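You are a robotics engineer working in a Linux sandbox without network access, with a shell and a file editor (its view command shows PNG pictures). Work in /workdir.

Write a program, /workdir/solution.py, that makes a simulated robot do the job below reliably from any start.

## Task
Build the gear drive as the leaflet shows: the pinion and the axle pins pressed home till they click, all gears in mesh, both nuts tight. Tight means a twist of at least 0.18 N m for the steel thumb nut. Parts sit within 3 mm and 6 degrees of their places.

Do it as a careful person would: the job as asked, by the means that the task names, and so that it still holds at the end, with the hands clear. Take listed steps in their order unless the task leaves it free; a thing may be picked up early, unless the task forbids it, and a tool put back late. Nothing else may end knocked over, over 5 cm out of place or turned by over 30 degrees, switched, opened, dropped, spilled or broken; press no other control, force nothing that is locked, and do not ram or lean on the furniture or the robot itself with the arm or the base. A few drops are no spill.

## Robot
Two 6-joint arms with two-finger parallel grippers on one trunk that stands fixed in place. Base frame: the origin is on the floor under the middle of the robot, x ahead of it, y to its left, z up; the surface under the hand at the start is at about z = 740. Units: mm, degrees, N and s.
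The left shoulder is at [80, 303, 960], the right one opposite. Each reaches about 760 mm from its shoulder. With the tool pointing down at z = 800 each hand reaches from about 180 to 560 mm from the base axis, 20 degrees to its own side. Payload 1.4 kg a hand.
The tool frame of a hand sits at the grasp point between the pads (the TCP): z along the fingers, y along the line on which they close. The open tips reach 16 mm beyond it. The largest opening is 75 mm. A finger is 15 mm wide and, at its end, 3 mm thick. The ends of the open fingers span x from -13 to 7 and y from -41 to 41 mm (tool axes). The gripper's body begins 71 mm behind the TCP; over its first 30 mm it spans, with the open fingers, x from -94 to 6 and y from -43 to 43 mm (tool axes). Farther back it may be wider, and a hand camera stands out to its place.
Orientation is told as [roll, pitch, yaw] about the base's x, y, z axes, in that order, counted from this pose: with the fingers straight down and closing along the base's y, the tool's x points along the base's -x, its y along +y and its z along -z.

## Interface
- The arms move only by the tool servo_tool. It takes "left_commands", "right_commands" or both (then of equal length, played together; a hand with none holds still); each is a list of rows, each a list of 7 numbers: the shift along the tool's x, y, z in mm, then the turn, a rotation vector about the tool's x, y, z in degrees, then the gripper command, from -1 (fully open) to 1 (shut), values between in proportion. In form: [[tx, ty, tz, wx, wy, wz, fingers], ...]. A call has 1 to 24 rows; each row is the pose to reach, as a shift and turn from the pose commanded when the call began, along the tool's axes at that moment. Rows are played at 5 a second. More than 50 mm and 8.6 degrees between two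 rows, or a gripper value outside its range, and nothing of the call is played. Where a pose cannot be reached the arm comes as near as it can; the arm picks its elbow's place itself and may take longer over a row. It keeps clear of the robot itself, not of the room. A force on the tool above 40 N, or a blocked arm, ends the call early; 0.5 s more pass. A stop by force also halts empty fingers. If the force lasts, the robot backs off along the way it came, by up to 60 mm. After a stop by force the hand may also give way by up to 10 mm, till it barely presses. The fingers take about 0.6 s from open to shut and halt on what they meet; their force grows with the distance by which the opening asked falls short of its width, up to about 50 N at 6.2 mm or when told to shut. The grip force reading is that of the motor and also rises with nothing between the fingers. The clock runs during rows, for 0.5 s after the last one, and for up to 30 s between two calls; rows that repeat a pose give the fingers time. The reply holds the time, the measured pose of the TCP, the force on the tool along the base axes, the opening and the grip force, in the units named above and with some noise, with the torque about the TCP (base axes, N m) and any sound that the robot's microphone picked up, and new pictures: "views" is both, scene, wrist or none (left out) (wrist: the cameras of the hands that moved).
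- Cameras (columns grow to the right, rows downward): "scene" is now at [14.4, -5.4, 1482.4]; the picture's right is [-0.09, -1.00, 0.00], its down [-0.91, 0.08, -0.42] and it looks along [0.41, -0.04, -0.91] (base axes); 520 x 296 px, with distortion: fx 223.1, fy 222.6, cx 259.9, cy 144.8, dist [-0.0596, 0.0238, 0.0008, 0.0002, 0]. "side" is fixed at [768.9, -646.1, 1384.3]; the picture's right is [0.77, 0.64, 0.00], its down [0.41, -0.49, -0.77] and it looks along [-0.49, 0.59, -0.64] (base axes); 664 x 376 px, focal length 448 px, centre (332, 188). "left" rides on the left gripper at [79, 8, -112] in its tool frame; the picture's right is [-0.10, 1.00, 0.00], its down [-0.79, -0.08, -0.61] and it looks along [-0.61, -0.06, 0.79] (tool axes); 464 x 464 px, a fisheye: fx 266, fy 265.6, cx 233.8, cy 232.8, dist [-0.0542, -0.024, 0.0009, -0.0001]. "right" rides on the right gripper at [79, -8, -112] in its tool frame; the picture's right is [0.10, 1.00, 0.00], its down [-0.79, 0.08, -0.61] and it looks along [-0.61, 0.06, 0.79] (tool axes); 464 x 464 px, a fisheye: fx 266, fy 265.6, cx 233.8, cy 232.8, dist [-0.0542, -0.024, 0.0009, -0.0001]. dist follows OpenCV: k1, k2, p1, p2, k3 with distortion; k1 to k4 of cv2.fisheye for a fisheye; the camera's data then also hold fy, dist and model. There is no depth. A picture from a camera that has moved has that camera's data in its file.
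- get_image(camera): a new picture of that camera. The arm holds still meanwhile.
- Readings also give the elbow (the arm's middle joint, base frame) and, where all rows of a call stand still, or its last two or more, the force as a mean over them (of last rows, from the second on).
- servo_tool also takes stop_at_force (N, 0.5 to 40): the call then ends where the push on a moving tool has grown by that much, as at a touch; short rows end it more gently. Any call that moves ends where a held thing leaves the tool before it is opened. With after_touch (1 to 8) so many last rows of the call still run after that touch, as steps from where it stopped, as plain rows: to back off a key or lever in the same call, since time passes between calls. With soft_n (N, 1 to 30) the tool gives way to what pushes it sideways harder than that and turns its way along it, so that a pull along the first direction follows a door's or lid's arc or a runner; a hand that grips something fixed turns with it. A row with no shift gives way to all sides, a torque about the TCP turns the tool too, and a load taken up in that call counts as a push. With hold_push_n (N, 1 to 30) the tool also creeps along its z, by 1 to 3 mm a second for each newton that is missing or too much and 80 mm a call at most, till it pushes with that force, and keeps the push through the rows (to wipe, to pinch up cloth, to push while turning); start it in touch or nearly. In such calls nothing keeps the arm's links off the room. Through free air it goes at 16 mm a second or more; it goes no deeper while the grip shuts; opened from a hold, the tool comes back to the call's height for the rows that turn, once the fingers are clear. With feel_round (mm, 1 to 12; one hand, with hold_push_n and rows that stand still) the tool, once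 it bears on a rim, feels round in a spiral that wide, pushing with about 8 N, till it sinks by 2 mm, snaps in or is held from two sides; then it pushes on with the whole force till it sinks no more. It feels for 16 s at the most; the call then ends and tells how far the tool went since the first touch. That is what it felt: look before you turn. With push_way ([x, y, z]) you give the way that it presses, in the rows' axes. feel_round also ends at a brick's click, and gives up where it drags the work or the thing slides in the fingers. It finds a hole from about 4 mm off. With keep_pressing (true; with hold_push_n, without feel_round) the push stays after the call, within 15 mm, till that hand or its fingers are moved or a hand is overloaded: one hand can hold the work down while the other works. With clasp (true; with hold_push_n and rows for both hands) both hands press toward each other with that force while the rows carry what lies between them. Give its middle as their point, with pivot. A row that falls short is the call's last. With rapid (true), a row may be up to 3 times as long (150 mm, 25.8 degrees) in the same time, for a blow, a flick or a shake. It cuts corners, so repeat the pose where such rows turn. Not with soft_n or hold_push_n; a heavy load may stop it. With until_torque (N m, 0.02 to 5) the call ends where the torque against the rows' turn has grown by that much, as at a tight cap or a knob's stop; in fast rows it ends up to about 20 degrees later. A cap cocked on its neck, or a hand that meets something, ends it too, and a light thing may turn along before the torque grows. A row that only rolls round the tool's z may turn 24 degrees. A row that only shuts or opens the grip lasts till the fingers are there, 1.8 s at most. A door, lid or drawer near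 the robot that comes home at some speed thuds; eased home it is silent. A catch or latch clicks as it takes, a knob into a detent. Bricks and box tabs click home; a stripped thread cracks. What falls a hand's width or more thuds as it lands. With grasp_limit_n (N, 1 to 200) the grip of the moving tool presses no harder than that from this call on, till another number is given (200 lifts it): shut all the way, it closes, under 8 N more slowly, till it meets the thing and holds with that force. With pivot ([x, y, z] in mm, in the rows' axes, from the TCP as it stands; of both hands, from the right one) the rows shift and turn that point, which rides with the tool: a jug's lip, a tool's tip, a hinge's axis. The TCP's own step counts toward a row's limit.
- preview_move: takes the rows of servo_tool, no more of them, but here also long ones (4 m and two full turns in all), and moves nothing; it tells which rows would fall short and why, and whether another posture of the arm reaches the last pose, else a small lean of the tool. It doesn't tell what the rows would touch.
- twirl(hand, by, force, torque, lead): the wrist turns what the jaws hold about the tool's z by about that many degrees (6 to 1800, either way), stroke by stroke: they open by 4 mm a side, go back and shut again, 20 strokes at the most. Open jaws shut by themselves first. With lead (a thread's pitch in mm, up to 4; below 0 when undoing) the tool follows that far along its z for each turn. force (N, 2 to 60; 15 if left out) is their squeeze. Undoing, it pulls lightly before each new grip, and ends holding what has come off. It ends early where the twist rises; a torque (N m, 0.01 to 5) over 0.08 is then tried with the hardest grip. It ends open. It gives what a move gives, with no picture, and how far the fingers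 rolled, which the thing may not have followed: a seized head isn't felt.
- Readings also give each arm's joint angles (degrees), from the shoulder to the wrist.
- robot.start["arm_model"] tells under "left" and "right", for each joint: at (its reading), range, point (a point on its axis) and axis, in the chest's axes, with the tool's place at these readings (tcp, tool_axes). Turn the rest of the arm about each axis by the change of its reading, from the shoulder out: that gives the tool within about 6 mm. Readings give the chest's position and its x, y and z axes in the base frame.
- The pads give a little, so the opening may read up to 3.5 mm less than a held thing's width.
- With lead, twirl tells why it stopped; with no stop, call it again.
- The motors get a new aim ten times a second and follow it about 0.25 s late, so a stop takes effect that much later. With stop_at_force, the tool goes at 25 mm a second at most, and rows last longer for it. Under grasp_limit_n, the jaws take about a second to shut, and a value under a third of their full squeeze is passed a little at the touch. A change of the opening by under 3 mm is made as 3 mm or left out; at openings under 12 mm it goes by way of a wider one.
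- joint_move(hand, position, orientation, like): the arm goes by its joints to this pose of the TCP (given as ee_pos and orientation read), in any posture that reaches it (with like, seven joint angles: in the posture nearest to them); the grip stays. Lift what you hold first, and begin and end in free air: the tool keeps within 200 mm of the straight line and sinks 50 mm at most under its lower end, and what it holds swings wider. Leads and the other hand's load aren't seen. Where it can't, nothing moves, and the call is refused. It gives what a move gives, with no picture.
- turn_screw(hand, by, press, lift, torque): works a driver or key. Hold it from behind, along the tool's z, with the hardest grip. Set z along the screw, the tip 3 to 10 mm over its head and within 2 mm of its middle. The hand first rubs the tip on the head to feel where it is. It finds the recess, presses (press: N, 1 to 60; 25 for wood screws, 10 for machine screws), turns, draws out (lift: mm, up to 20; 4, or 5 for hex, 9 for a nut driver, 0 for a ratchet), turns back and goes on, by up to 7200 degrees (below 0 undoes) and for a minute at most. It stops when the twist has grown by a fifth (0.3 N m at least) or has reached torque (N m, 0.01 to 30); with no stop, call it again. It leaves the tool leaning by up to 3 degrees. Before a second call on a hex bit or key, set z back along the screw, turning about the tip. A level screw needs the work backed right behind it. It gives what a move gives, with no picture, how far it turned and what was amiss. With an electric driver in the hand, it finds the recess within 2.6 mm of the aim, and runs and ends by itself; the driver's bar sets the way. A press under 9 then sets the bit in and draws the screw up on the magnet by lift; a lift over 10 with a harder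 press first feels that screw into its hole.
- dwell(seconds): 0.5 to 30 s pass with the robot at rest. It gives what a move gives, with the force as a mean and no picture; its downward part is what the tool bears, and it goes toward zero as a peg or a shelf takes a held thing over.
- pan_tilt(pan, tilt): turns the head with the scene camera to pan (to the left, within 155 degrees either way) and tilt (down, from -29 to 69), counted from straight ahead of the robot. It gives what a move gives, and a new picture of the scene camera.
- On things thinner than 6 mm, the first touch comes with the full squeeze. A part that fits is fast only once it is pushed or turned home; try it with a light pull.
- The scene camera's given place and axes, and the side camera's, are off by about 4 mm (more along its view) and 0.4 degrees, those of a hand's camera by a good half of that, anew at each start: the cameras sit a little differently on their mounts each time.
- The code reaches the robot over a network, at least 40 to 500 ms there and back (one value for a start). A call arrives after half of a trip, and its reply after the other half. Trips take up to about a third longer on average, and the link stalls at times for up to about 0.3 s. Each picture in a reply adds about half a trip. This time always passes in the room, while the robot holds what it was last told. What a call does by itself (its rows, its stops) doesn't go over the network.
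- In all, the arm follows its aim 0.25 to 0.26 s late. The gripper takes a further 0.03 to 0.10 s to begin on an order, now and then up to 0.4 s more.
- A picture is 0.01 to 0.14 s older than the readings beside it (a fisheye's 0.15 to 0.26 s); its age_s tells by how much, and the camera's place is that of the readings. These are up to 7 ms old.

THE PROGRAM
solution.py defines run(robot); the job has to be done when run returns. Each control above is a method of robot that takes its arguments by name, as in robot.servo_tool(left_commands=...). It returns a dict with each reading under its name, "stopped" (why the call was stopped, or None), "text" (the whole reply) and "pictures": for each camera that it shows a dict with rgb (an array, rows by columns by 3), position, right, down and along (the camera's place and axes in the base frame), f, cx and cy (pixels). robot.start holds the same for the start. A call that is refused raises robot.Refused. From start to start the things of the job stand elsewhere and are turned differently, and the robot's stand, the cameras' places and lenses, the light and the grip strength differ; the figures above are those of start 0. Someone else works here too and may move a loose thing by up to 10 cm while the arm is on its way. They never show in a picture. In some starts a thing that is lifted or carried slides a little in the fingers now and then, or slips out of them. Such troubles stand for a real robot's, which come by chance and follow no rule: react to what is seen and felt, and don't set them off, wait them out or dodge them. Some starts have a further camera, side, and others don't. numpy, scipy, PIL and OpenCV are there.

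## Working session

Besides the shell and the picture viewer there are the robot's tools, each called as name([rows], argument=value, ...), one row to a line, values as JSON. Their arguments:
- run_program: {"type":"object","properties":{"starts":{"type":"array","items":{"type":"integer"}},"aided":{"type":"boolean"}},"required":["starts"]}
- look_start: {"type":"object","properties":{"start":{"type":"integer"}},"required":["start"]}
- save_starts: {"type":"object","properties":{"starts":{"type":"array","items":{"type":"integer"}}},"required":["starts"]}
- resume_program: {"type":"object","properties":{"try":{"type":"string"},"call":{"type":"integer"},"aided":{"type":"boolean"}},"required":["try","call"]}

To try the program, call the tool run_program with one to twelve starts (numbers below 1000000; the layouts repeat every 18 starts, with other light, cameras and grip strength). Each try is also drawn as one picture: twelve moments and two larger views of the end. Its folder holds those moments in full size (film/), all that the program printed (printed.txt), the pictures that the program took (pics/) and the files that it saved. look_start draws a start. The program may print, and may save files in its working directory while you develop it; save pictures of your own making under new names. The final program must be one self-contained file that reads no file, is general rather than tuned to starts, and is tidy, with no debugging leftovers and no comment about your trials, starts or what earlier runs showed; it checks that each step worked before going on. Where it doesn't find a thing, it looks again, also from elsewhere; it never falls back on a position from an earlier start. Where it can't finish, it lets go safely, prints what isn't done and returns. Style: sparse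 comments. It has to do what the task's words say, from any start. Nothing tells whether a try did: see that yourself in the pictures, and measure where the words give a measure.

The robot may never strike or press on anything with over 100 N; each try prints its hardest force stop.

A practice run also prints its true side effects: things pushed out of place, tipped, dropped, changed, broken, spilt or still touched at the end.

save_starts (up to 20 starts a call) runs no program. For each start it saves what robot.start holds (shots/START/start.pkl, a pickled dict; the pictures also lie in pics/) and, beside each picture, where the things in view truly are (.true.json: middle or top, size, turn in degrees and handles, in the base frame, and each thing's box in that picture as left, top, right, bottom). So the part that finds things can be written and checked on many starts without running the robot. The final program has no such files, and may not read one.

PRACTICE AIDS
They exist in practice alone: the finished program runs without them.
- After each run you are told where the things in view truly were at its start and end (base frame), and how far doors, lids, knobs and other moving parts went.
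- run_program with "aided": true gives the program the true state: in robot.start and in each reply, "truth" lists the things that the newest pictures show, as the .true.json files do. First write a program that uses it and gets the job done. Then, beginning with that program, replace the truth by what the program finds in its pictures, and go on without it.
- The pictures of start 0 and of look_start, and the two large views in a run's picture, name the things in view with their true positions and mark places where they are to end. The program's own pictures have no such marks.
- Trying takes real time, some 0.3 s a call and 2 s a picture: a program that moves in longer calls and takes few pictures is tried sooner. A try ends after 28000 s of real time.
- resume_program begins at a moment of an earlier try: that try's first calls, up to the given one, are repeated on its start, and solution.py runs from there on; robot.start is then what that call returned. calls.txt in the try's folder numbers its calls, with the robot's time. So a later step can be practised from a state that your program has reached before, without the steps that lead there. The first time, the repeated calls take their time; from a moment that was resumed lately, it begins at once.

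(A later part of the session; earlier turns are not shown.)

```bash
cd /workdir && wc -l src/* dev/* && cat dev/build.sh && cat src/a_geometry* src/d_shapes*
```

```text
    113 src/a_geometry.py
     80 src/b_edges.py
    199 src/c_view.py
    186 src/d_shapes.py
    128 src/e_chain.py
    180 src/f_arm.py
     52 src/g_room.py
    109 src/h_find.py
    210 src/i_bench.py
    307 src/j_work.py
     47 src/k_job.py
      2 dev/build.sh
     13 dev/c1.py
     37 dev/c2.py
     30 dev/c3.py
     35 dev/c4.py
     12 dev/c5.py
    571 dev/cal.pkl
   4891 dev/cal3.pkl
     88 dev/core0.py
    105 dev/d1.py
     18 dev/e1.py
     31 dev/e2.py
     28 dev/e3.py
     11 dev/e4.py
     38 dev/e5.py
     28 dev/e6.py
     10 dev/err0.pkl
     29 dev/explore_base.py
     17 dev/geo0.py
     27 dev/kin0.py
     29 dev/ld.py
     53 dev/lib.py
     17 dev/plans.py
     16 dev/sheet.py
     50 dev/t1.py
     36 dev/t2.py
     13 dev/t3.py
     25 dev/t4.py
     13 dev/t5.py
     12 dev/t6.py
     49 dev/t7.py
     44 dev/wrap.py
     24 dev/x1.py
     12 dev/x2.py
     34 dev/x3.py
     15 dev/x4.py
      8 dev/x5.py
   8082 total
#!/bin/bash
cd /workdir; cat src/[a-z]_*.py > solution.py; for f in "$@"; do cat dev/$f.py >> solution.py; done; python3 -c "import ast;ast.parse(open('solution.py').read())"
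"""Builds the gear drive of the leaflet.

All places are in the frame of the base plate: x along it toward the red dot,
y away from the robot, z up from the mat. Lengths are in mm, joints in degrees.
"""
from dataclasses import dataclass
from functools import cache, cached_property, partial

import cv2
import numpy as np
from scipy.spatial.transform import Rotation

UP = np.array([0.0, 0.0, 1.0])
FINGERS_DOWN = np.diag([-1.0, 1.0, -1.0, 1.0])
PAD = np.array([0.0, 0.0, 9.0])


class Trouble(Exception):
    """A step did not work."""


# ---------------------------------------------------------------- geometry

def frame(at=(0, 0, 0), turn=(0, 0, 0)):
    """Poses from places and rotation vectors in degrees, one or many."""
    at, turn = np.broadcast_arrays(np.array(at, float), np.array(turn, float))
    pose = np.tile(np.eye(4), at.shape[:-1] + (1, 1))
    turns = Rotation.from_rotvec(np.radians(turn).reshape(-1, 3)).as_matrix()
    pose[..., :3, :3] = turns.reshape(at.shape + (3,))
    pose[..., :3, 3] = at
    return pose


def twist(six):
    six = np.asarray(six, float)
    return frame(six[..., :3], six[..., 3:6])


def untwist(pose):
    turn = Rotation.from_matrix(pose[..., :3, :3].reshape(-1, 3, 3)).as_rotvec(degrees=True)
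    return np.concatenate([pose[..., :3, 3], turn.reshape(pose.shape[:-2] + (3,))], -1)


def spin(degrees):
    return frame(turn=np.multiply.outer(degrees, UP))


def inverse(pose):
    return np.linalg.inv(pose)


def moved(pose, points):
    points = np.asarray(points, float)
    if pose.ndim == 2:
        return points @ pose[:3, :3].T + pose[:3, 3]
    return points @ pose[..., :3, :3].swapaxes(-1, -2) + pose[..., None, :3, 3]


def norm(vectors):
    return np.linalg.norm(vectors, axis=-1)


def unit(vectors):
    vectors = np.asarray(vectors, float)
    return vectors / (norm(vectors)[..., None] + 1e-12)


def radial(degrees):
    angle = np.radians(degrees)
    return np.stack([np.cos(angle), np.sin(angle), 0 * angle], -1)


def heading(pose):
    return np.degrees(np.arctan2(pose[..., 1, 0], pose[..., 0, 0]))


def lean(pose):
    return np.degrees(np.arccos(np.clip(pose[..., 2, 2], -1, 1)))


def wrapped(degrees, period=360):
    return (degrees + period / 2) % period - period / 2


def hand_pose(at, yaw, tilt):
    """The hand with its camera behind it, looking toward yaw, and its fingers swung ahead by tilt."""
    return frame(at) @ spin(yaw) @ frame(turn=np.multiply.outer(tilt, (0, -1, 0))) @ FINGERS_DOWN


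def hand_yaw(pose):
    return np.degrees(np.arctan2(-pose[..., 0, 1], pose[..., 1, 1]))


def raised(pose, height):
    return frame(np.multiply.outer(height, UP)) @ pose


def grid(*axes):
    return np.stack(np.meshgrid(*axes, indexing='ij'), -1).reshape(-1, len(axes)).astype(float)


def blocked(points, eye, cylinders):
    """Which points are hidden from the eye by upright cylinders (x, y, radius, foot, top)."""
    if not len(cylinders):
        return np.zeros(len(points), bool)
    x, y, radius, foot, top = np.asarray(cylinders, float).T
    ray = eye - points
    rise = np.where(abs(ray[:, 2:]) < 1e-6, 1e-6, ray[:, 2:])
    a, b = (foot + 0.1 - points[:, 2:]) / rise, (top - 0.1 - points[:, 2:]) / rise
    enter, leave = np.maximum(np.minimum(a, b), 0), np.minimum(np.maximum(a, b), 1)
    off, way = points[:, None, :2] - np.c_[x, y], ray[:, None, :2]
    nearest = np.clip(-(off * way).sum(2) / ((way * way).sum(2) + 1e-9), enter, leave)
    return ((leave > enter) & (norm(off + nearest[..., None] * way) < radius - 0.1)).any(1)


# ---------------------------------------------------------------- the things

DECK = 11.6
SOCKET_TOP = 25.5
SOCKETS = (-0.28, -36.88, -73.48)
RING = 50.25
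RING_TOP = 19.7
SHAFT = -14.0
STUDS = (-114.05, 114.25)
STUD_TOP = 93.6
MAT = grid(np.arange(-400, 401, 20), np.arange(-180, 191, 20), [0])
MAT = MAT[(abs(MAT[:, 0]) > 150) | (abs(MAT[:, 1]) > 65)]

# Log of red and of blue over green, less that of the mat.
TINTS = {LIGHT: (-0.125, 0.17), GREY: (-0.125, 0.17), DARK: (-0.11, 0.15, -0.4), RED: (0.42, 0.12),
         YELLOW: (0, -0.5), ORANGE: (0.32, -0.36), BLUE: (-0.31, 0.39), WOOD: (0.11, -0.17)}


@dataclass
class Grip:
    """Where a part is held: the fingertips stay above floor and first open by spare beyond its width."""
    width: float
    floor: float
    spare: float = 10
    yaws: tuple = ()
    cost: float = 0

    def hand(self, yaw, tilt):
        angle = np.radians(tilt)
        height = self.floor + 7 * (abs(np.cos(angle)) + abs(np.sin(angle)))
        return hand_pose(np.multiply.outer(height, UP), yaw, tilt) @ frame(-PAD)


class Plate:
    name = 'base plate'
    cylinders = ([(x, 0, 8.8, DECK, SOCKET_TOP) for x in SOCKETS] + [(x, 0, 4, DECK, STUD_TOP) for x in STUDS])

    def edges(self, eye, coarse):
        rows = [arc((114.3, -28, DECK), 4.6, RED)]
        for s in (-1, 1):
            rows += [line((-118, 44.87 * s, DECK), (118, 44.87 * s, DECK), (0, s, 0), PALE, 3),
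                     line((130 * s, -33, DECK), (130 * s, 33, DECK), (s, 0, 0), PALE, 3)]
        for k, corner in enumerate([(118, 33), (-118, 33), (-118, -33), (118, -33)]):
            rows.append(arc((*corner, DECK), 12, PALE, 90 * k, 90 * k + 90, 2.5))
        rims = [arc((x, 0, SOCKET_TOP - 0.1), 8.8, GREY, gap=1.5) for x in SOCKETS]
        rims += [arc((RING, 0, RING_TOP), radius, GREY, 52, 308, 2) for radius in (30.73, 25.3)]
        rims[-1][:, 6:9] *= -1
        rims = np.vstack(rims)
        if coarse:
            rows.append(rims[~facing(rims, eye)])
        else:
            rows += [top_rim(rims, eye)] + [arc((x, 0, SOCKET_TOP - 0.1), 4.25, DARK, gap=1.5) for x in SOCKETS]
        edges = np.vstack(rows)
        return edges[~blocked(edges[:, :3], eye, self.cylinders)]


class Round:
    """A part that stands on its axis, as levels of (radius, foot, top, teeth).

    Its badge is a ring (inner radius, outer radius, heights) that shows its colour from above.
    """
    keyed = False
    turns = np.arange(-90, 90, 0.5)

    def __init__(self, name, step, bore, levels, badge, grip=None):
        self.name, self.step, self.bore, self.levels, self.badge = name, step, bore, levels, badge
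        self.grips = [grip]
        self.height = levels[-1][2]
        self.teeth = levels[0][3]
        self.cylinders = [(0, 0, radius, foot, top) for radius, foot, top, _ in levels]
        self.solid = [(0, 0, radius - 3.7 * (teeth > 0), foot, top) for radius, foot, top, teeth in levels]

    def edges(self, eye, coarse):
        rows = []
        for radius, foot, top, teeth in self.levels:
            if teeth and foot and (coarse or norm(eye) > 220):
                continue
            if teeth and not coarse:
                rows.append(cog(teeth, radius, foot, top, eye, LIGHT if foot else self.step))
            else:
                rows.append(drum((0, 0), radius - 1.8 * (teeth > 0), foot, top, eye, self.step))
        if self.bore:
            rows.append(arc((0, 0, self.height), self.bore, DARK, gap=0.8))
        edges = np.vstack(rows)
        edges = edges[~blocked(edges[:, :3], eye, self.solid)]
        before_itself = blocked(edges[:, :3], 2 * edges[:, :3] - eye, self.solid)
        edges[before_itself & (edges[:, 9:] == self.step).all(1), 9:] = ANY
        return edges[edges[:, 9:].any(1)] if coarse else edges

    def marks(self):
        """Points that tell its turn, each with the colour by which it stands out."""
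        rows = [np.zeros((0, 6))]
        for radius, foot, top, teeth in self.levels:
            for k in range(2 * teeth):
                colour = LIGHT if foot else np.add(LIGHT, self.step) / 2
                sign = (-1) ** (k + (teeth > 10))
                rows.append(np.r_[(radius - 1.6) * radial(k * 180 / teeth) + top * UP, sign * np.array(colour)])
        return np.vstack(rows)


class Nut(Round):
    """Its wall mirrors the room, so only its top shows."""

    def edges(self, eye, coarse):
        return np.vstack([arc((0, 0, self.height), self.levels[-1][0], GREY if coarse else ANY),
                          arc((0, 0, self.height), self.bore, ANY, gap=0.8)])


class Pin(Round):
    """A polished pin with a chamfered top, with or without the wooden holder in which it stands."""

    def edges(self, eye, coarse):
        radius, foot, top, _ = self.levels[-1]
        rows = [arc((0, 0, top), 2.85, GREY if coarse else ANY, gap=0.5)]
        if foot:
            holder = drum((0, 0), self.levels[0][0], 0, foot, eye, WOOD)
            rows += [holder[facing(holder, eye) <= (holder[:, 2] == foot)], arc((0, 0, foot), 4.3, -np.array(WOOD))]
        elif not coarse:
            rows.append(flanks((0, 0), radius, 2, top - 2, eye, ANY)[::2])
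        edges = np.vstack(rows)
        return edges[(edges[:, 2] == top) | ~blocked(edges[:, :3], eye, self.solid)]


class Motor:
    """Its x axis points to the terminal block."""
    name, step, keyed, teeth, height, badge = 'motor', RED, True, 0, 36, (19, 25, 20.3)
    turns = np.arange(0, 360, 3)
    grips = [Grip(67.2, 10, 7.8, (0, 180))]
    cylinders = [(0, 0, 24.5, 0, 20.3), (SHAFT, 0, 2.85, 20, 36), (0, 27.5, 6, 19.6, 20.5), (0, -27.5, 6, 19.6, 20.5)]
    cylinders += [(x, y, radius, 4, top) for x, radius, top in ((26, 7, 19.8), (34, 6.5, 19.2), (43, 4.5, 13))
                  for y in (-6, 6)]

    def edges(self, eye, coarse):
        rim = drum((0, 0), 24.57, 3, 20.3, eye, RED)
        side = abs(np.degrees(np.arctan2(rim[:, 1], rim[:, 0])))
        rows = [rim[(side > 36) & (abs(side - 90) > 22) & (rim[:, 2] > 3)], arc((0, 0, 20.7), 19.57, -np.array(RED)),
                line((40, -11.9, 19.26), (40, 11.9, 19.26), (1, 0, 0), LIGHT, 1.2)]
        for s in (-1, 1):
            rows += [line((24, 13.52 * s, 19.9), (30, 13.52 * s, 19.9), (0, s, 0), LIGHT, 1.2),
                     line((31, 11.9 * s, 19.26), (40, 11.9 * s, 19.26), (0, s, 0), LIGHT, 1.2),
                     outline(s * np.array([(8, 24), (4.3, 33.6), (-4.3, 33.6), (-8, 24)]), 20.6, ANY, 1.5)]
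        if not coarse:
            rows += [arc((SHAFT, 0, 36), 2.85, LIGHT), arc((SHAFT, 0, 22.4), 5.27, TEAL)]
        edges = np.vstack(rows)
        return edges[~blocked(edges[:, :3], eye, self.cylinders[:2])]

    def marks(self):
        block = [(x, y, 19.5, *np.add(LIGHT, GREY)) for x in (28, 33, 38) for y in (-8, 0, 8)]
        return np.array(block + [(SHAFT + x, y, 22.4, *TEAL) for x, y, _ in 4 * radial(np.arange(0, 360, 45))])


class Bar:
    """Its x axis points to the red dot."""
    name, step, keyed, teeth, height, rest = 'bridge bar', GREY, True, 0, 6, 12.2
    turns = np.array([0, 180])
    grips = [Grip(22.4, -4, 12, (0, 180))]
    cylinders = [(x, 0, 11.3, 0, 6) for x in np.linspace(-117, 117, 24)]

    def edges(self, eye, coarse):
        corners = [(128.3, -11.25), (128.3, 11.25), (-128.3, 11.25), (-128.3, -11.25), (128.3, -11.25)]
        rows = [outline(corners, 6, GREY if coarse else ANY, 2.5), arc((92.2, 0, 6), 4.7, RED)]
        return np.vstack(rows + [arc((x, 0, 6), 4.27, ANY) for x in STUDS + SOCKETS])

    def marks(self):
        return np.array([(92.2 + x, y, 6, *RED) for x, y, _ in 2.5 * radial(np.arange(0, 360, 45))])


MOTOR = Motor()
BAR = Bar()
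PINION = Round('pinion', LIGHT, 0, [(11.5, 0, 10.8, 10), (6.9, 10.8, 19, 0)], (0, 9, 14), Grip(13.8, 11.8, 7))
PIN = Pin('axle pin', GREY, 0, [(4, 0, 69, 0)], (0, 3, 69), Grip(8, 46))
STOOD_PIN = Pin('axle pin', WOOD, 0, [(11.17, 0, 13, 0), (4, 13, 69, 0)], (5, 11, 13), Grip(8, 46))
HOLDER = Round('pin holder', WOOD, 4.3, [(11.17, 0, 13, 0)], (5, 11, 13))
SPACERS = [Round(f'{colour} spacer', step, 4.27, [(6.95, 0, height, 0)], (0, 7, height - 3),
                 Grip(13.9, max(3.5, height - 18)))
           for colour, step, height in (('yellow', YELLOW, 12), ('orange', ORANGE, 20), ('blue', BLUE, 28))]
GEARS = [Round(f'{colour} gear', step, 4, [(27.4, 0, 5.8, 26), (11.2, 5.8, 15, 10), (6.9, 15, height, 0)],
               (8, 26, 6), Grip(13.8, floor, 7))
         for colour, step, height, floor in (('yellow', YELLOW, 32, 17.5), ('orange', ORANGE, 24, 15.8))]
GEARS.append(Round('blue gear', BLUE, 3.95, [(27.25, 0, 6, 26), (15.72, 15.3, 16, 0)], (8, 26, 6), Grip(31.4, 7.2)))
SLEEVE = Round('sleeve', DARK, 4.55, [(7.7, 0, 59, 0)], (0, 7.7, 3, 30, 57), Grip(15.4, 35))
NUT = Nut('thumb nut', GREY, 4.1, [(8, 0, 4.6, 0), (13.66, 4.6, 13, 0)], (5, 13.5, 13), Grip(27, 3))
STAND = Round('wooden ring', WOOD, 0, [(17, 0, 13, 0)], (9, 15, 10))
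KIT = {MOTOR: 1, BAR: 1, **dict.fromkeys(GEARS + SPACERS, 1), NUT: 2, PINION: 1, STOOD_PIN: 3, SLEEVE: 2}
```

```bash
cd /workdir && cat src/e_chain* src/f_arm*
```

```text
# ---------------------------------------------------------------- kinematics

# Spread of what the motors do not know: the plate's pose, each joint's offset and
# its sag under load, the hand's seat, and each joint's play.
ERRORS = np.array([9, 9, 9, 0.8, 0.8, 1] + [0.8, 0.8, 0.8, 2.5, 2.5, 2.5] + [0.01, 0.05, 0.15, 0.3, 0.3, 0.01]
                  + [1.2, 1.2, 2, 0.3, 0.3, 0.01] + [0.07] * 6)
SAG = slice(12, 18)
PLAY = slice(24, 30)
LINK_WEIGHTS = np.array([0, 12, 9, 4.5, 4, 5]) / 1000


class Chain:
    """The six joints of an arm, and what has been learnt of their errors."""

    def __init__(self, model, chest):
        self.turning = [i for i, (low, high) in enumerate(model['range']) if high > low]
        self.zero, self.limits, points, axes = (np.array(model[key], float)[self.turning]
                                                for key in ('at', 'range', 'point', 'axis'))
        self.points, self.axes = points + chest, unit(axes)
        hand_turn = Rotation.from_matrix(np.array(model['tool_axes']).T).as_rotvec(degrees=True)
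        self.hand = frame(np.array(model['tcp']) + chest, hand_turn)
        self.screws = np.zeros((6, 4, 4))
        self.screws[:, :3, :3] = np.cross(self.axes[:, None], np.eye(3)).swapaxes(1, 2)
        self.screws[:, :3, 3] = np.cross(self.points, self.axes)
        self.squares = self.screws @ self.screws
        self.stand = np.eye(4)
        self.errors = np.zeros(len(ERRORS))
        self.errors[SAG] = 0, 0.06, 0, 0.5, 0.4, 0
        self.cov = np.diag(ERRORS ** 2)
        self.last_seen = self.zero

    def links(self, joints):
        """The hand's pose as the motors read it, with each joint's point and axis."""
        angles = np.radians(joints - self.zero)[..., None, None]
        poses = np.eye(4) + np.sin(angles) * self.screws + (1 - np.cos(angles)) * self.squares
        for i in range(1, 6):
            poses[..., i, :, :] = poses[..., i - 1, :, :] @ poses[..., i, :, :]
        turns = poses[..., :3, :3]
        return (poses[..., 5, :, :] @ self.hand,
                (turns @ self.points[..., None])[..., 0] + poses[..., :3, 3],
                (turns @ self.axes[..., None])[..., 0])

    def read(self, joints):
        return self.links(joints)[0]

    def loads(self, joints):
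        """The torque of the arm's own weight about each joint, in N m."""
        hand, points, axes = self.links(joints)
        middles = (points + np.concatenate([points[..., 1:, :], hand[..., None, :3, 3]], -2)) / 2
        beyond = np.triu(np.ones((6, 6))) * LINK_WEIGHTS
        moments = beyond @ middles - beyond.sum(1)[:, None] * points
        return (np.cross(UP, moments) * axes).sum(-1)

    def pose(self, joints, errors=None):
        """The hand's true pose over the plate."""
        errors = self.errors if errors is None else errors
        true = joints + errors[..., 6:12] + errors[..., SAG] * self.loads(joints) + errors[..., PLAY]
        return twist(errors[..., :6]) @ self.stand @ self.read(true) @ twist(errors[..., 18:24])

    def jacobian(self, joints, true=True):
        """Shift (mm) and turn (degrees) of the hand for a degree of each joint."""
        hand, points, axes = self.links(joints)
        shifts = np.radians(np.cross(axes, hand[..., None, :3, 3] - points))
        turn = self.stand[:3, :3] if true else np.eye(3)
        return np.concatenate([shifts @ turn.T, axes @ turn.T], -1).swapaxes(-1, -2)

    def solve(self, goal, joints, true=True):
        """Joints that bring the hand to goal, and whether they do."""
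        batch, goal = goal.shape[:-2], goal.reshape(-1, 4, 4)
        joints = np.broadcast_to(joints, batch + (6,)).reshape(-1, 6).astype(float)
        weights = np.array([1, 1, 1, 4, 4, 4.0])
        low, high = self.limits.T
        misses, going = np.full(len(goal), np.inf), np.arange(len(goal))
        for turn in range(25):
            if not len(going):
                break
            pose = self.pose(joints[going]) if true else self.read(joints[going])
            miss = untwist(goal[going] @ inverse(pose))
            miss[:, :3] = goal[going, :3, 3] - pose[:, :3, 3]
            miss *= weights
            gaining = (norm(miss) > 0.02) & ((norm(miss) < 0.9 * misses[going]) | (turn < 5))
            misses[going] = norm(miss)
            going, miss = going[gaining], miss[gaining]
            slopes = self.jacobian(joints[going], true) * weights[:, None]
            across = slopes.swapaxes(-1, -2)
            step = np.linalg.solve(across @ slopes + 0.01 * np.eye(6), across @ miss[..., None])[..., 0]
            step *= np.minimum(1, 20 / (abs(step).max(-1, keepdims=True) + 1e-9))
            joints[going] = np.clip(joints[going] + step, np.maximum(low, [-180, -180, 15, -180, -180, -180]), high)
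        return joints.reshape(batch + (6,)), misses.reshape(batch) < 0.2

    def reach(self, goal):
        """Like solve from any posture, and with room left in every joint."""
        local = inverse(self.stand) @ goal
        way = local[..., :2, 3] - self.points[0, :2]
        azimuth = np.degrees(np.arctan2(way[..., 1], way[..., 0]))
        roll = wrapped(azimuth - hand_yaw(local))
        mirror = self.axes[0, 2]
        seed = np.stack(np.broadcast_arrays(mirror * azimuth, 30, 95, 30, 90, mirror * np.clip(roll, -110, 110)), -1)
        joints, solved = self.solve(goal, seed)
        return joints, solved & self.roomy(joints)

    def roomy(self, joints):
        low, high = self.limits.T
        return ((joints > low + 6) & (joints < high - 6)).all(-1) & (joints[..., 2] > 33)

    def loosen(self, joints):
        """Forgets the play of the joints that have moved since the last look."""
        kept = np.ones(len(ERRORS))
        kept[PLAY] = 0.95 * np.exp(-abs(joints - self.last_seen) / 15)
        self.errors = self.errors * kept
        self.cov = self.cov * np.outer(kept, kept) + np.diag((1 - kept ** 2) * ERRORS ** 2)
        self.last_seen = joints

    def doubt(self, joints, mount):
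        """How the errors move the camera, and the covariance of its pose."""
        nudges = np.vstack([np.zeros(len(ERRORS)), 1e-3 * np.eye(len(ERRORS))])
        cameras = self.pose(joints, self.errors + nudges) @ mount
        slopes = untwist(inverse(cameras[0]) @ cameras[1:]).T / 1e-3
        return slopes, slopes @ self.cov @ slopes.T + np.diag([0.1] * 3 + [0.03] * 3) ** 2

    def learn(self, joints, mount, shift, cov):
        """Takes in where a picture shows the camera to be."""
        slopes, before = self.doubt(joints, mount)
        gain = self.cov @ slopes.T @ np.linalg.inv(before)
        self.errors = self.errors + gain @ shift
        self.cov = self.cov - gain @ (before - cov) @ gain.T


# ---------------------------------------------------------------- moving an arm

RUN_UP = np.array([0.7, 1.0, 1.0, 1.3, 1.3, 1.3])
STIFFNESS = np.radians([80, 80, 80, 15, 10, 10])
FRICTION_PER_LOAD = np.array([0, 0.1, 0, 0, 0, 0])
WIND_UP = np.array([0.09, 0.06, 0.02, 0.10, 0.16, 0.17])


class Arm:
    """Moves a hand by its joints, allowing for their friction."""

    def __init__(self, robot, side):
        self.robot, self.side = robot, side
        self.chain = Chain(robot.start['arm_model'][side], np.array(robot.start['chest position']))
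        self.heard = ''
        self.take(robot.start)
        self.grip = -1.0
        self.lags = np.array([[-0.55, -0.55, -0.55, -0.7, -0.85, -0.7], [0.55, 0.4, 0.5, 0.9, 0.85, 0.7]])
        self.mount = inverse(self.chain.read(self.joints)) @ View(robot.start['pictures'][side]).pose
        self.mount_cov = np.diag([1.5, 1.5, 2.5, 0.2, 0.2, 0.2]) ** 2
        self.held = None

    @property
    def pose(self):
        return self.chain.pose(self.joints)

    def take(self, reply, aim=None):
        """Reads a reply. The links trail the motors by a part of what the motors trail their aim."""
        def value(name):
            return np.array(reply[f'{self.side}_{name}'], float)

        turn = Rotation.from_euler('xyz', value('orientation'), degrees=True).as_rotvec(degrees=True)
        reading = frame(value('ee_pos'), turn) @ FINGERS_DOWN
        self.motors = self.chain.solve(reading, value('joint angles')[self.chain.turning], true=False)[0]
        self.aim = self.motors if aim is None else np.array(aim, float)
        self.joints = self.motors - WIND_UP * (self.aim - self.motors)
        self.joints[0] -= 0.14 * np.tanh((self.aim - self.motors)[0] / 0.2)
        self.opening = float(value('opening'))
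        force = value('mean force' if f'{self.side}_mean force' in reply else 'ft_force')
        self.force = self.chain.stand[:3, :3] @ force
        self.torque = self.chain.stand[:3, :3] @ value('torque')
        self.reply = reply
        self.heard += ' '.join(f'{key} {reply[key]}' for key in reply if 'sound' in key or 'heard' in key)

    def jump(self, joints):
        """A move by the joints, after which the commanded pose is known again."""
        pose = self.chain.read(joints)
        like = np.zeros(7)
        like[self.chain.turning] = joints
        angles = Rotation.from_matrix((pose @ FINGERS_DOWN)[:3, :3]).as_euler('xyz', degrees=True)
        self.take(self.robot.joint_move(hand=self.side, position=pose[:3, 3].tolist(),
                                        orientation=angles.tolist(), like=like.tolist()), joints)

    def play(self, commands, opening=None, hold=2, look=False, **options):
        """Commands these joints, a row each; long steps are divided."""
        if opening is not None:
            self.grip = float(np.clip(1 - opening / 37.5, -1, 1))
        low, high = self.chain.limits.T
        path = [self.aim]
        for goal in np.clip(np.reshape(commands, (-1, 6)), low + 0.5, high - 0.5):
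            step = untwist(inverse(self.chain.read(path[-1])) @ self.chain.read(goal))
            count = int(max(norm(step[:3]) / 42, norm(step[3:]) / 7.5, abs(goal - path[-1]).max() / 9)) + 1
            path += list(np.linspace(path[-1], goal, count + 1)[1:])
        path = path[1:] + [path[-1]] * hold
        for part in np.array_split(path, -(-len(path) // 24)):
            path = path[len(part):]
            rows = untwist(inverse(self.chain.read(self.aim)) @ self.chain.read(part))
            if look and not path:
                options['views'] = 'wrist'
            commands = {f'{self.side}_commands': np.c_[rows, np.full(len(rows), self.grip)].tolist()}
            self.take(self.robot.servo_tool(**commands, **options), part[-1])
            remarks = [key for key in self.reply if 'out of reach' in key]
            if self.reply['stopped'] or remarks:
                why = self.reply['stopped'] or remarks[0]
                self.jump(self.motors)
                raise Trouble(f'the {self.side} arm was stopped: {why}')

    def lag(self, joints, ways):
        """How far the aims must lead the joints to keep them moving these ways."""
        return (np.where(ways > 0, self.lags[1], self.lags[0])
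                + ways * FRICTION_PER_LOAD * abs(self.chain.loads(joints)))

    def follow(self, path, learn=False, **options):
        """Leads each joint along the path by its lag; a joint that is to rest is led by less."""
        path = np.reshape(path, (-1, 6))
        steps = np.diff(np.vstack([self.joints, path]), axis=0)
        idle = abs(path - self.joints).max(0) < 0.2
        ways, commands = np.where(self.aim > self.joints, 1, -1), []
        for joints, step in zip(path, steps):
            ways = np.where(idle | (abs(step) < 0.01), ways, np.sign(step))
            lag = self.lag(joints, ways)
            commands.append(np.where(idle, self.joints + 0.55 * lag, joints + lag))
        self.play(commands, **options)
        if learn:
            for i in np.flatnonzero(~idle):
                self.lags[int(ways[i] > 0), i] += 0.5 * np.clip(path[-1, i] - self.joints[i], -0.5, 0.5)

    def rest(self, **options):
        self.follow([self.joints], **options)

    def straight(self, goal, pace):
        """Joints along a straight line to a pose, slower toward its end."""
        start = self.pose
        shift = goal[:3, 3] - start[:3, 3]
        turn = untwist(goal @ inverse(start))[3:]
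        length = max(norm(shift), 4 * norm(turn), 1)
        left = [0.0]
        while left[-1] < length:
            left.append(left[-1] + min(pace, 1.2 + 0.3 * left[-1]))
        shares = 1 - np.array(left[-2::-1]) / left[-1]
        poses = frame(turn=np.outer(shares, turn)) @ start
        poses[:, :3, 3] = start[:3, 3] + np.outer(shares, shift)
        path, solved = self.chain.solve(poses, self.joints)
        if not solved.all():
            raise Trouble(f'the {self.side} arm cannot follow a straight line there')
        return path

    def glide(self, goal, pace=8, **options):
        self.follow(self.straight(goal, pace), **options)

    def sinking(self, joints):
        """How the joints turn while the hand sinks by a millimetre."""
        return np.linalg.solve(self.chain.jacobian(joints), [0, 0, -1, 0, 0, 0])

    def run_up(self, joints):
        """A short, slow path to these joints that loads them the way a descent will."""
        sink = self.sinking(joints)
        ways = np.where(abs(sink) > 0.015, np.sign(sink), np.where(self.aim > self.joints, 1, -1))
        back = ways * np.maximum(RUN_UP, 8 * abs(sink))
        return joints - np.outer([1, *np.linspace(1, 0, 8)], back)

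    def joints_for(self, goal):
        joints, solved = self.chain.solve(goal, self.joints)
        if not solved:
            raise Trouble(f'the {self.side} arm does not reach there')
        return joints

    def miss(self, goal):
        """How far the pads are from where they should be."""
        return moved(goal, PAD) - moved(self.pose, PAD)

    def settle(self, goal, tolerance, **options):
        """Runs up to a pose till the hand is within tolerance of it sideways."""
        for attempt in range(4):
            self.follow(self.run_up(self.joints_for(goal)), learn=True, hold=1, **options)
            if norm(self.miss(goal)[:2]) < tolerance * (1 + attempt / 3):
                break

    def press(self, goal, force):
        """Aims each joint beyond the pose by as much as a push straight down takes of it."""
        joints = self.joints_for(goal)
        jacobian = self.chain.jacobian(joints)
        push = -force * UP
        torques = (push @ np.degrees(jacobian[:3]) + np.cross(goal[:3, :3] @ PAD, push) @ jacobian[3:]) / 1000
        lead = self.lag(joints, np.sign(torques)) * np.minimum(1, abs(torques) / 0.3)
        self.play(np.linspace(self.aim, joints + lead + torques / STIFFNESS * (1 + WIND_UP), 5)[1:], hold=3)

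    def view(self):
        """The hand camera's picture of the last call, or a new one."""
        if self.side not in self.reply.get('pictures', {}):
            self.rest(look=True, hold=1)
        view = View(self.reply['pictures'][self.side])
        self.chain.loosen(self.joints)
        view.pose, view.mount, view.opening = self.pose @ self.mount, self.mount, self.opening
        if self.held:
            view.held = [(self.held.pose, self.held.shape.cylinders)]
        view.balance(MAT)
        return view

    def fit_mount(self, view):
        """Finds the camera's place on the hand from the open fingers."""
        view.mount = None
        found = fit(view, lambda eye, coarse: finger_edges(self.opening),
                    lambda values: inverse(self.mount @ twist(values)), self.mount_cov, reach=8)
        if found.share > 0.5:
            self.mount, self.mount_cov = self.mount @ twist(found.values), found.cov
        view.pose, view.mount = self.pose @ self.mount, self.mount
        return found.share > 0.5
```

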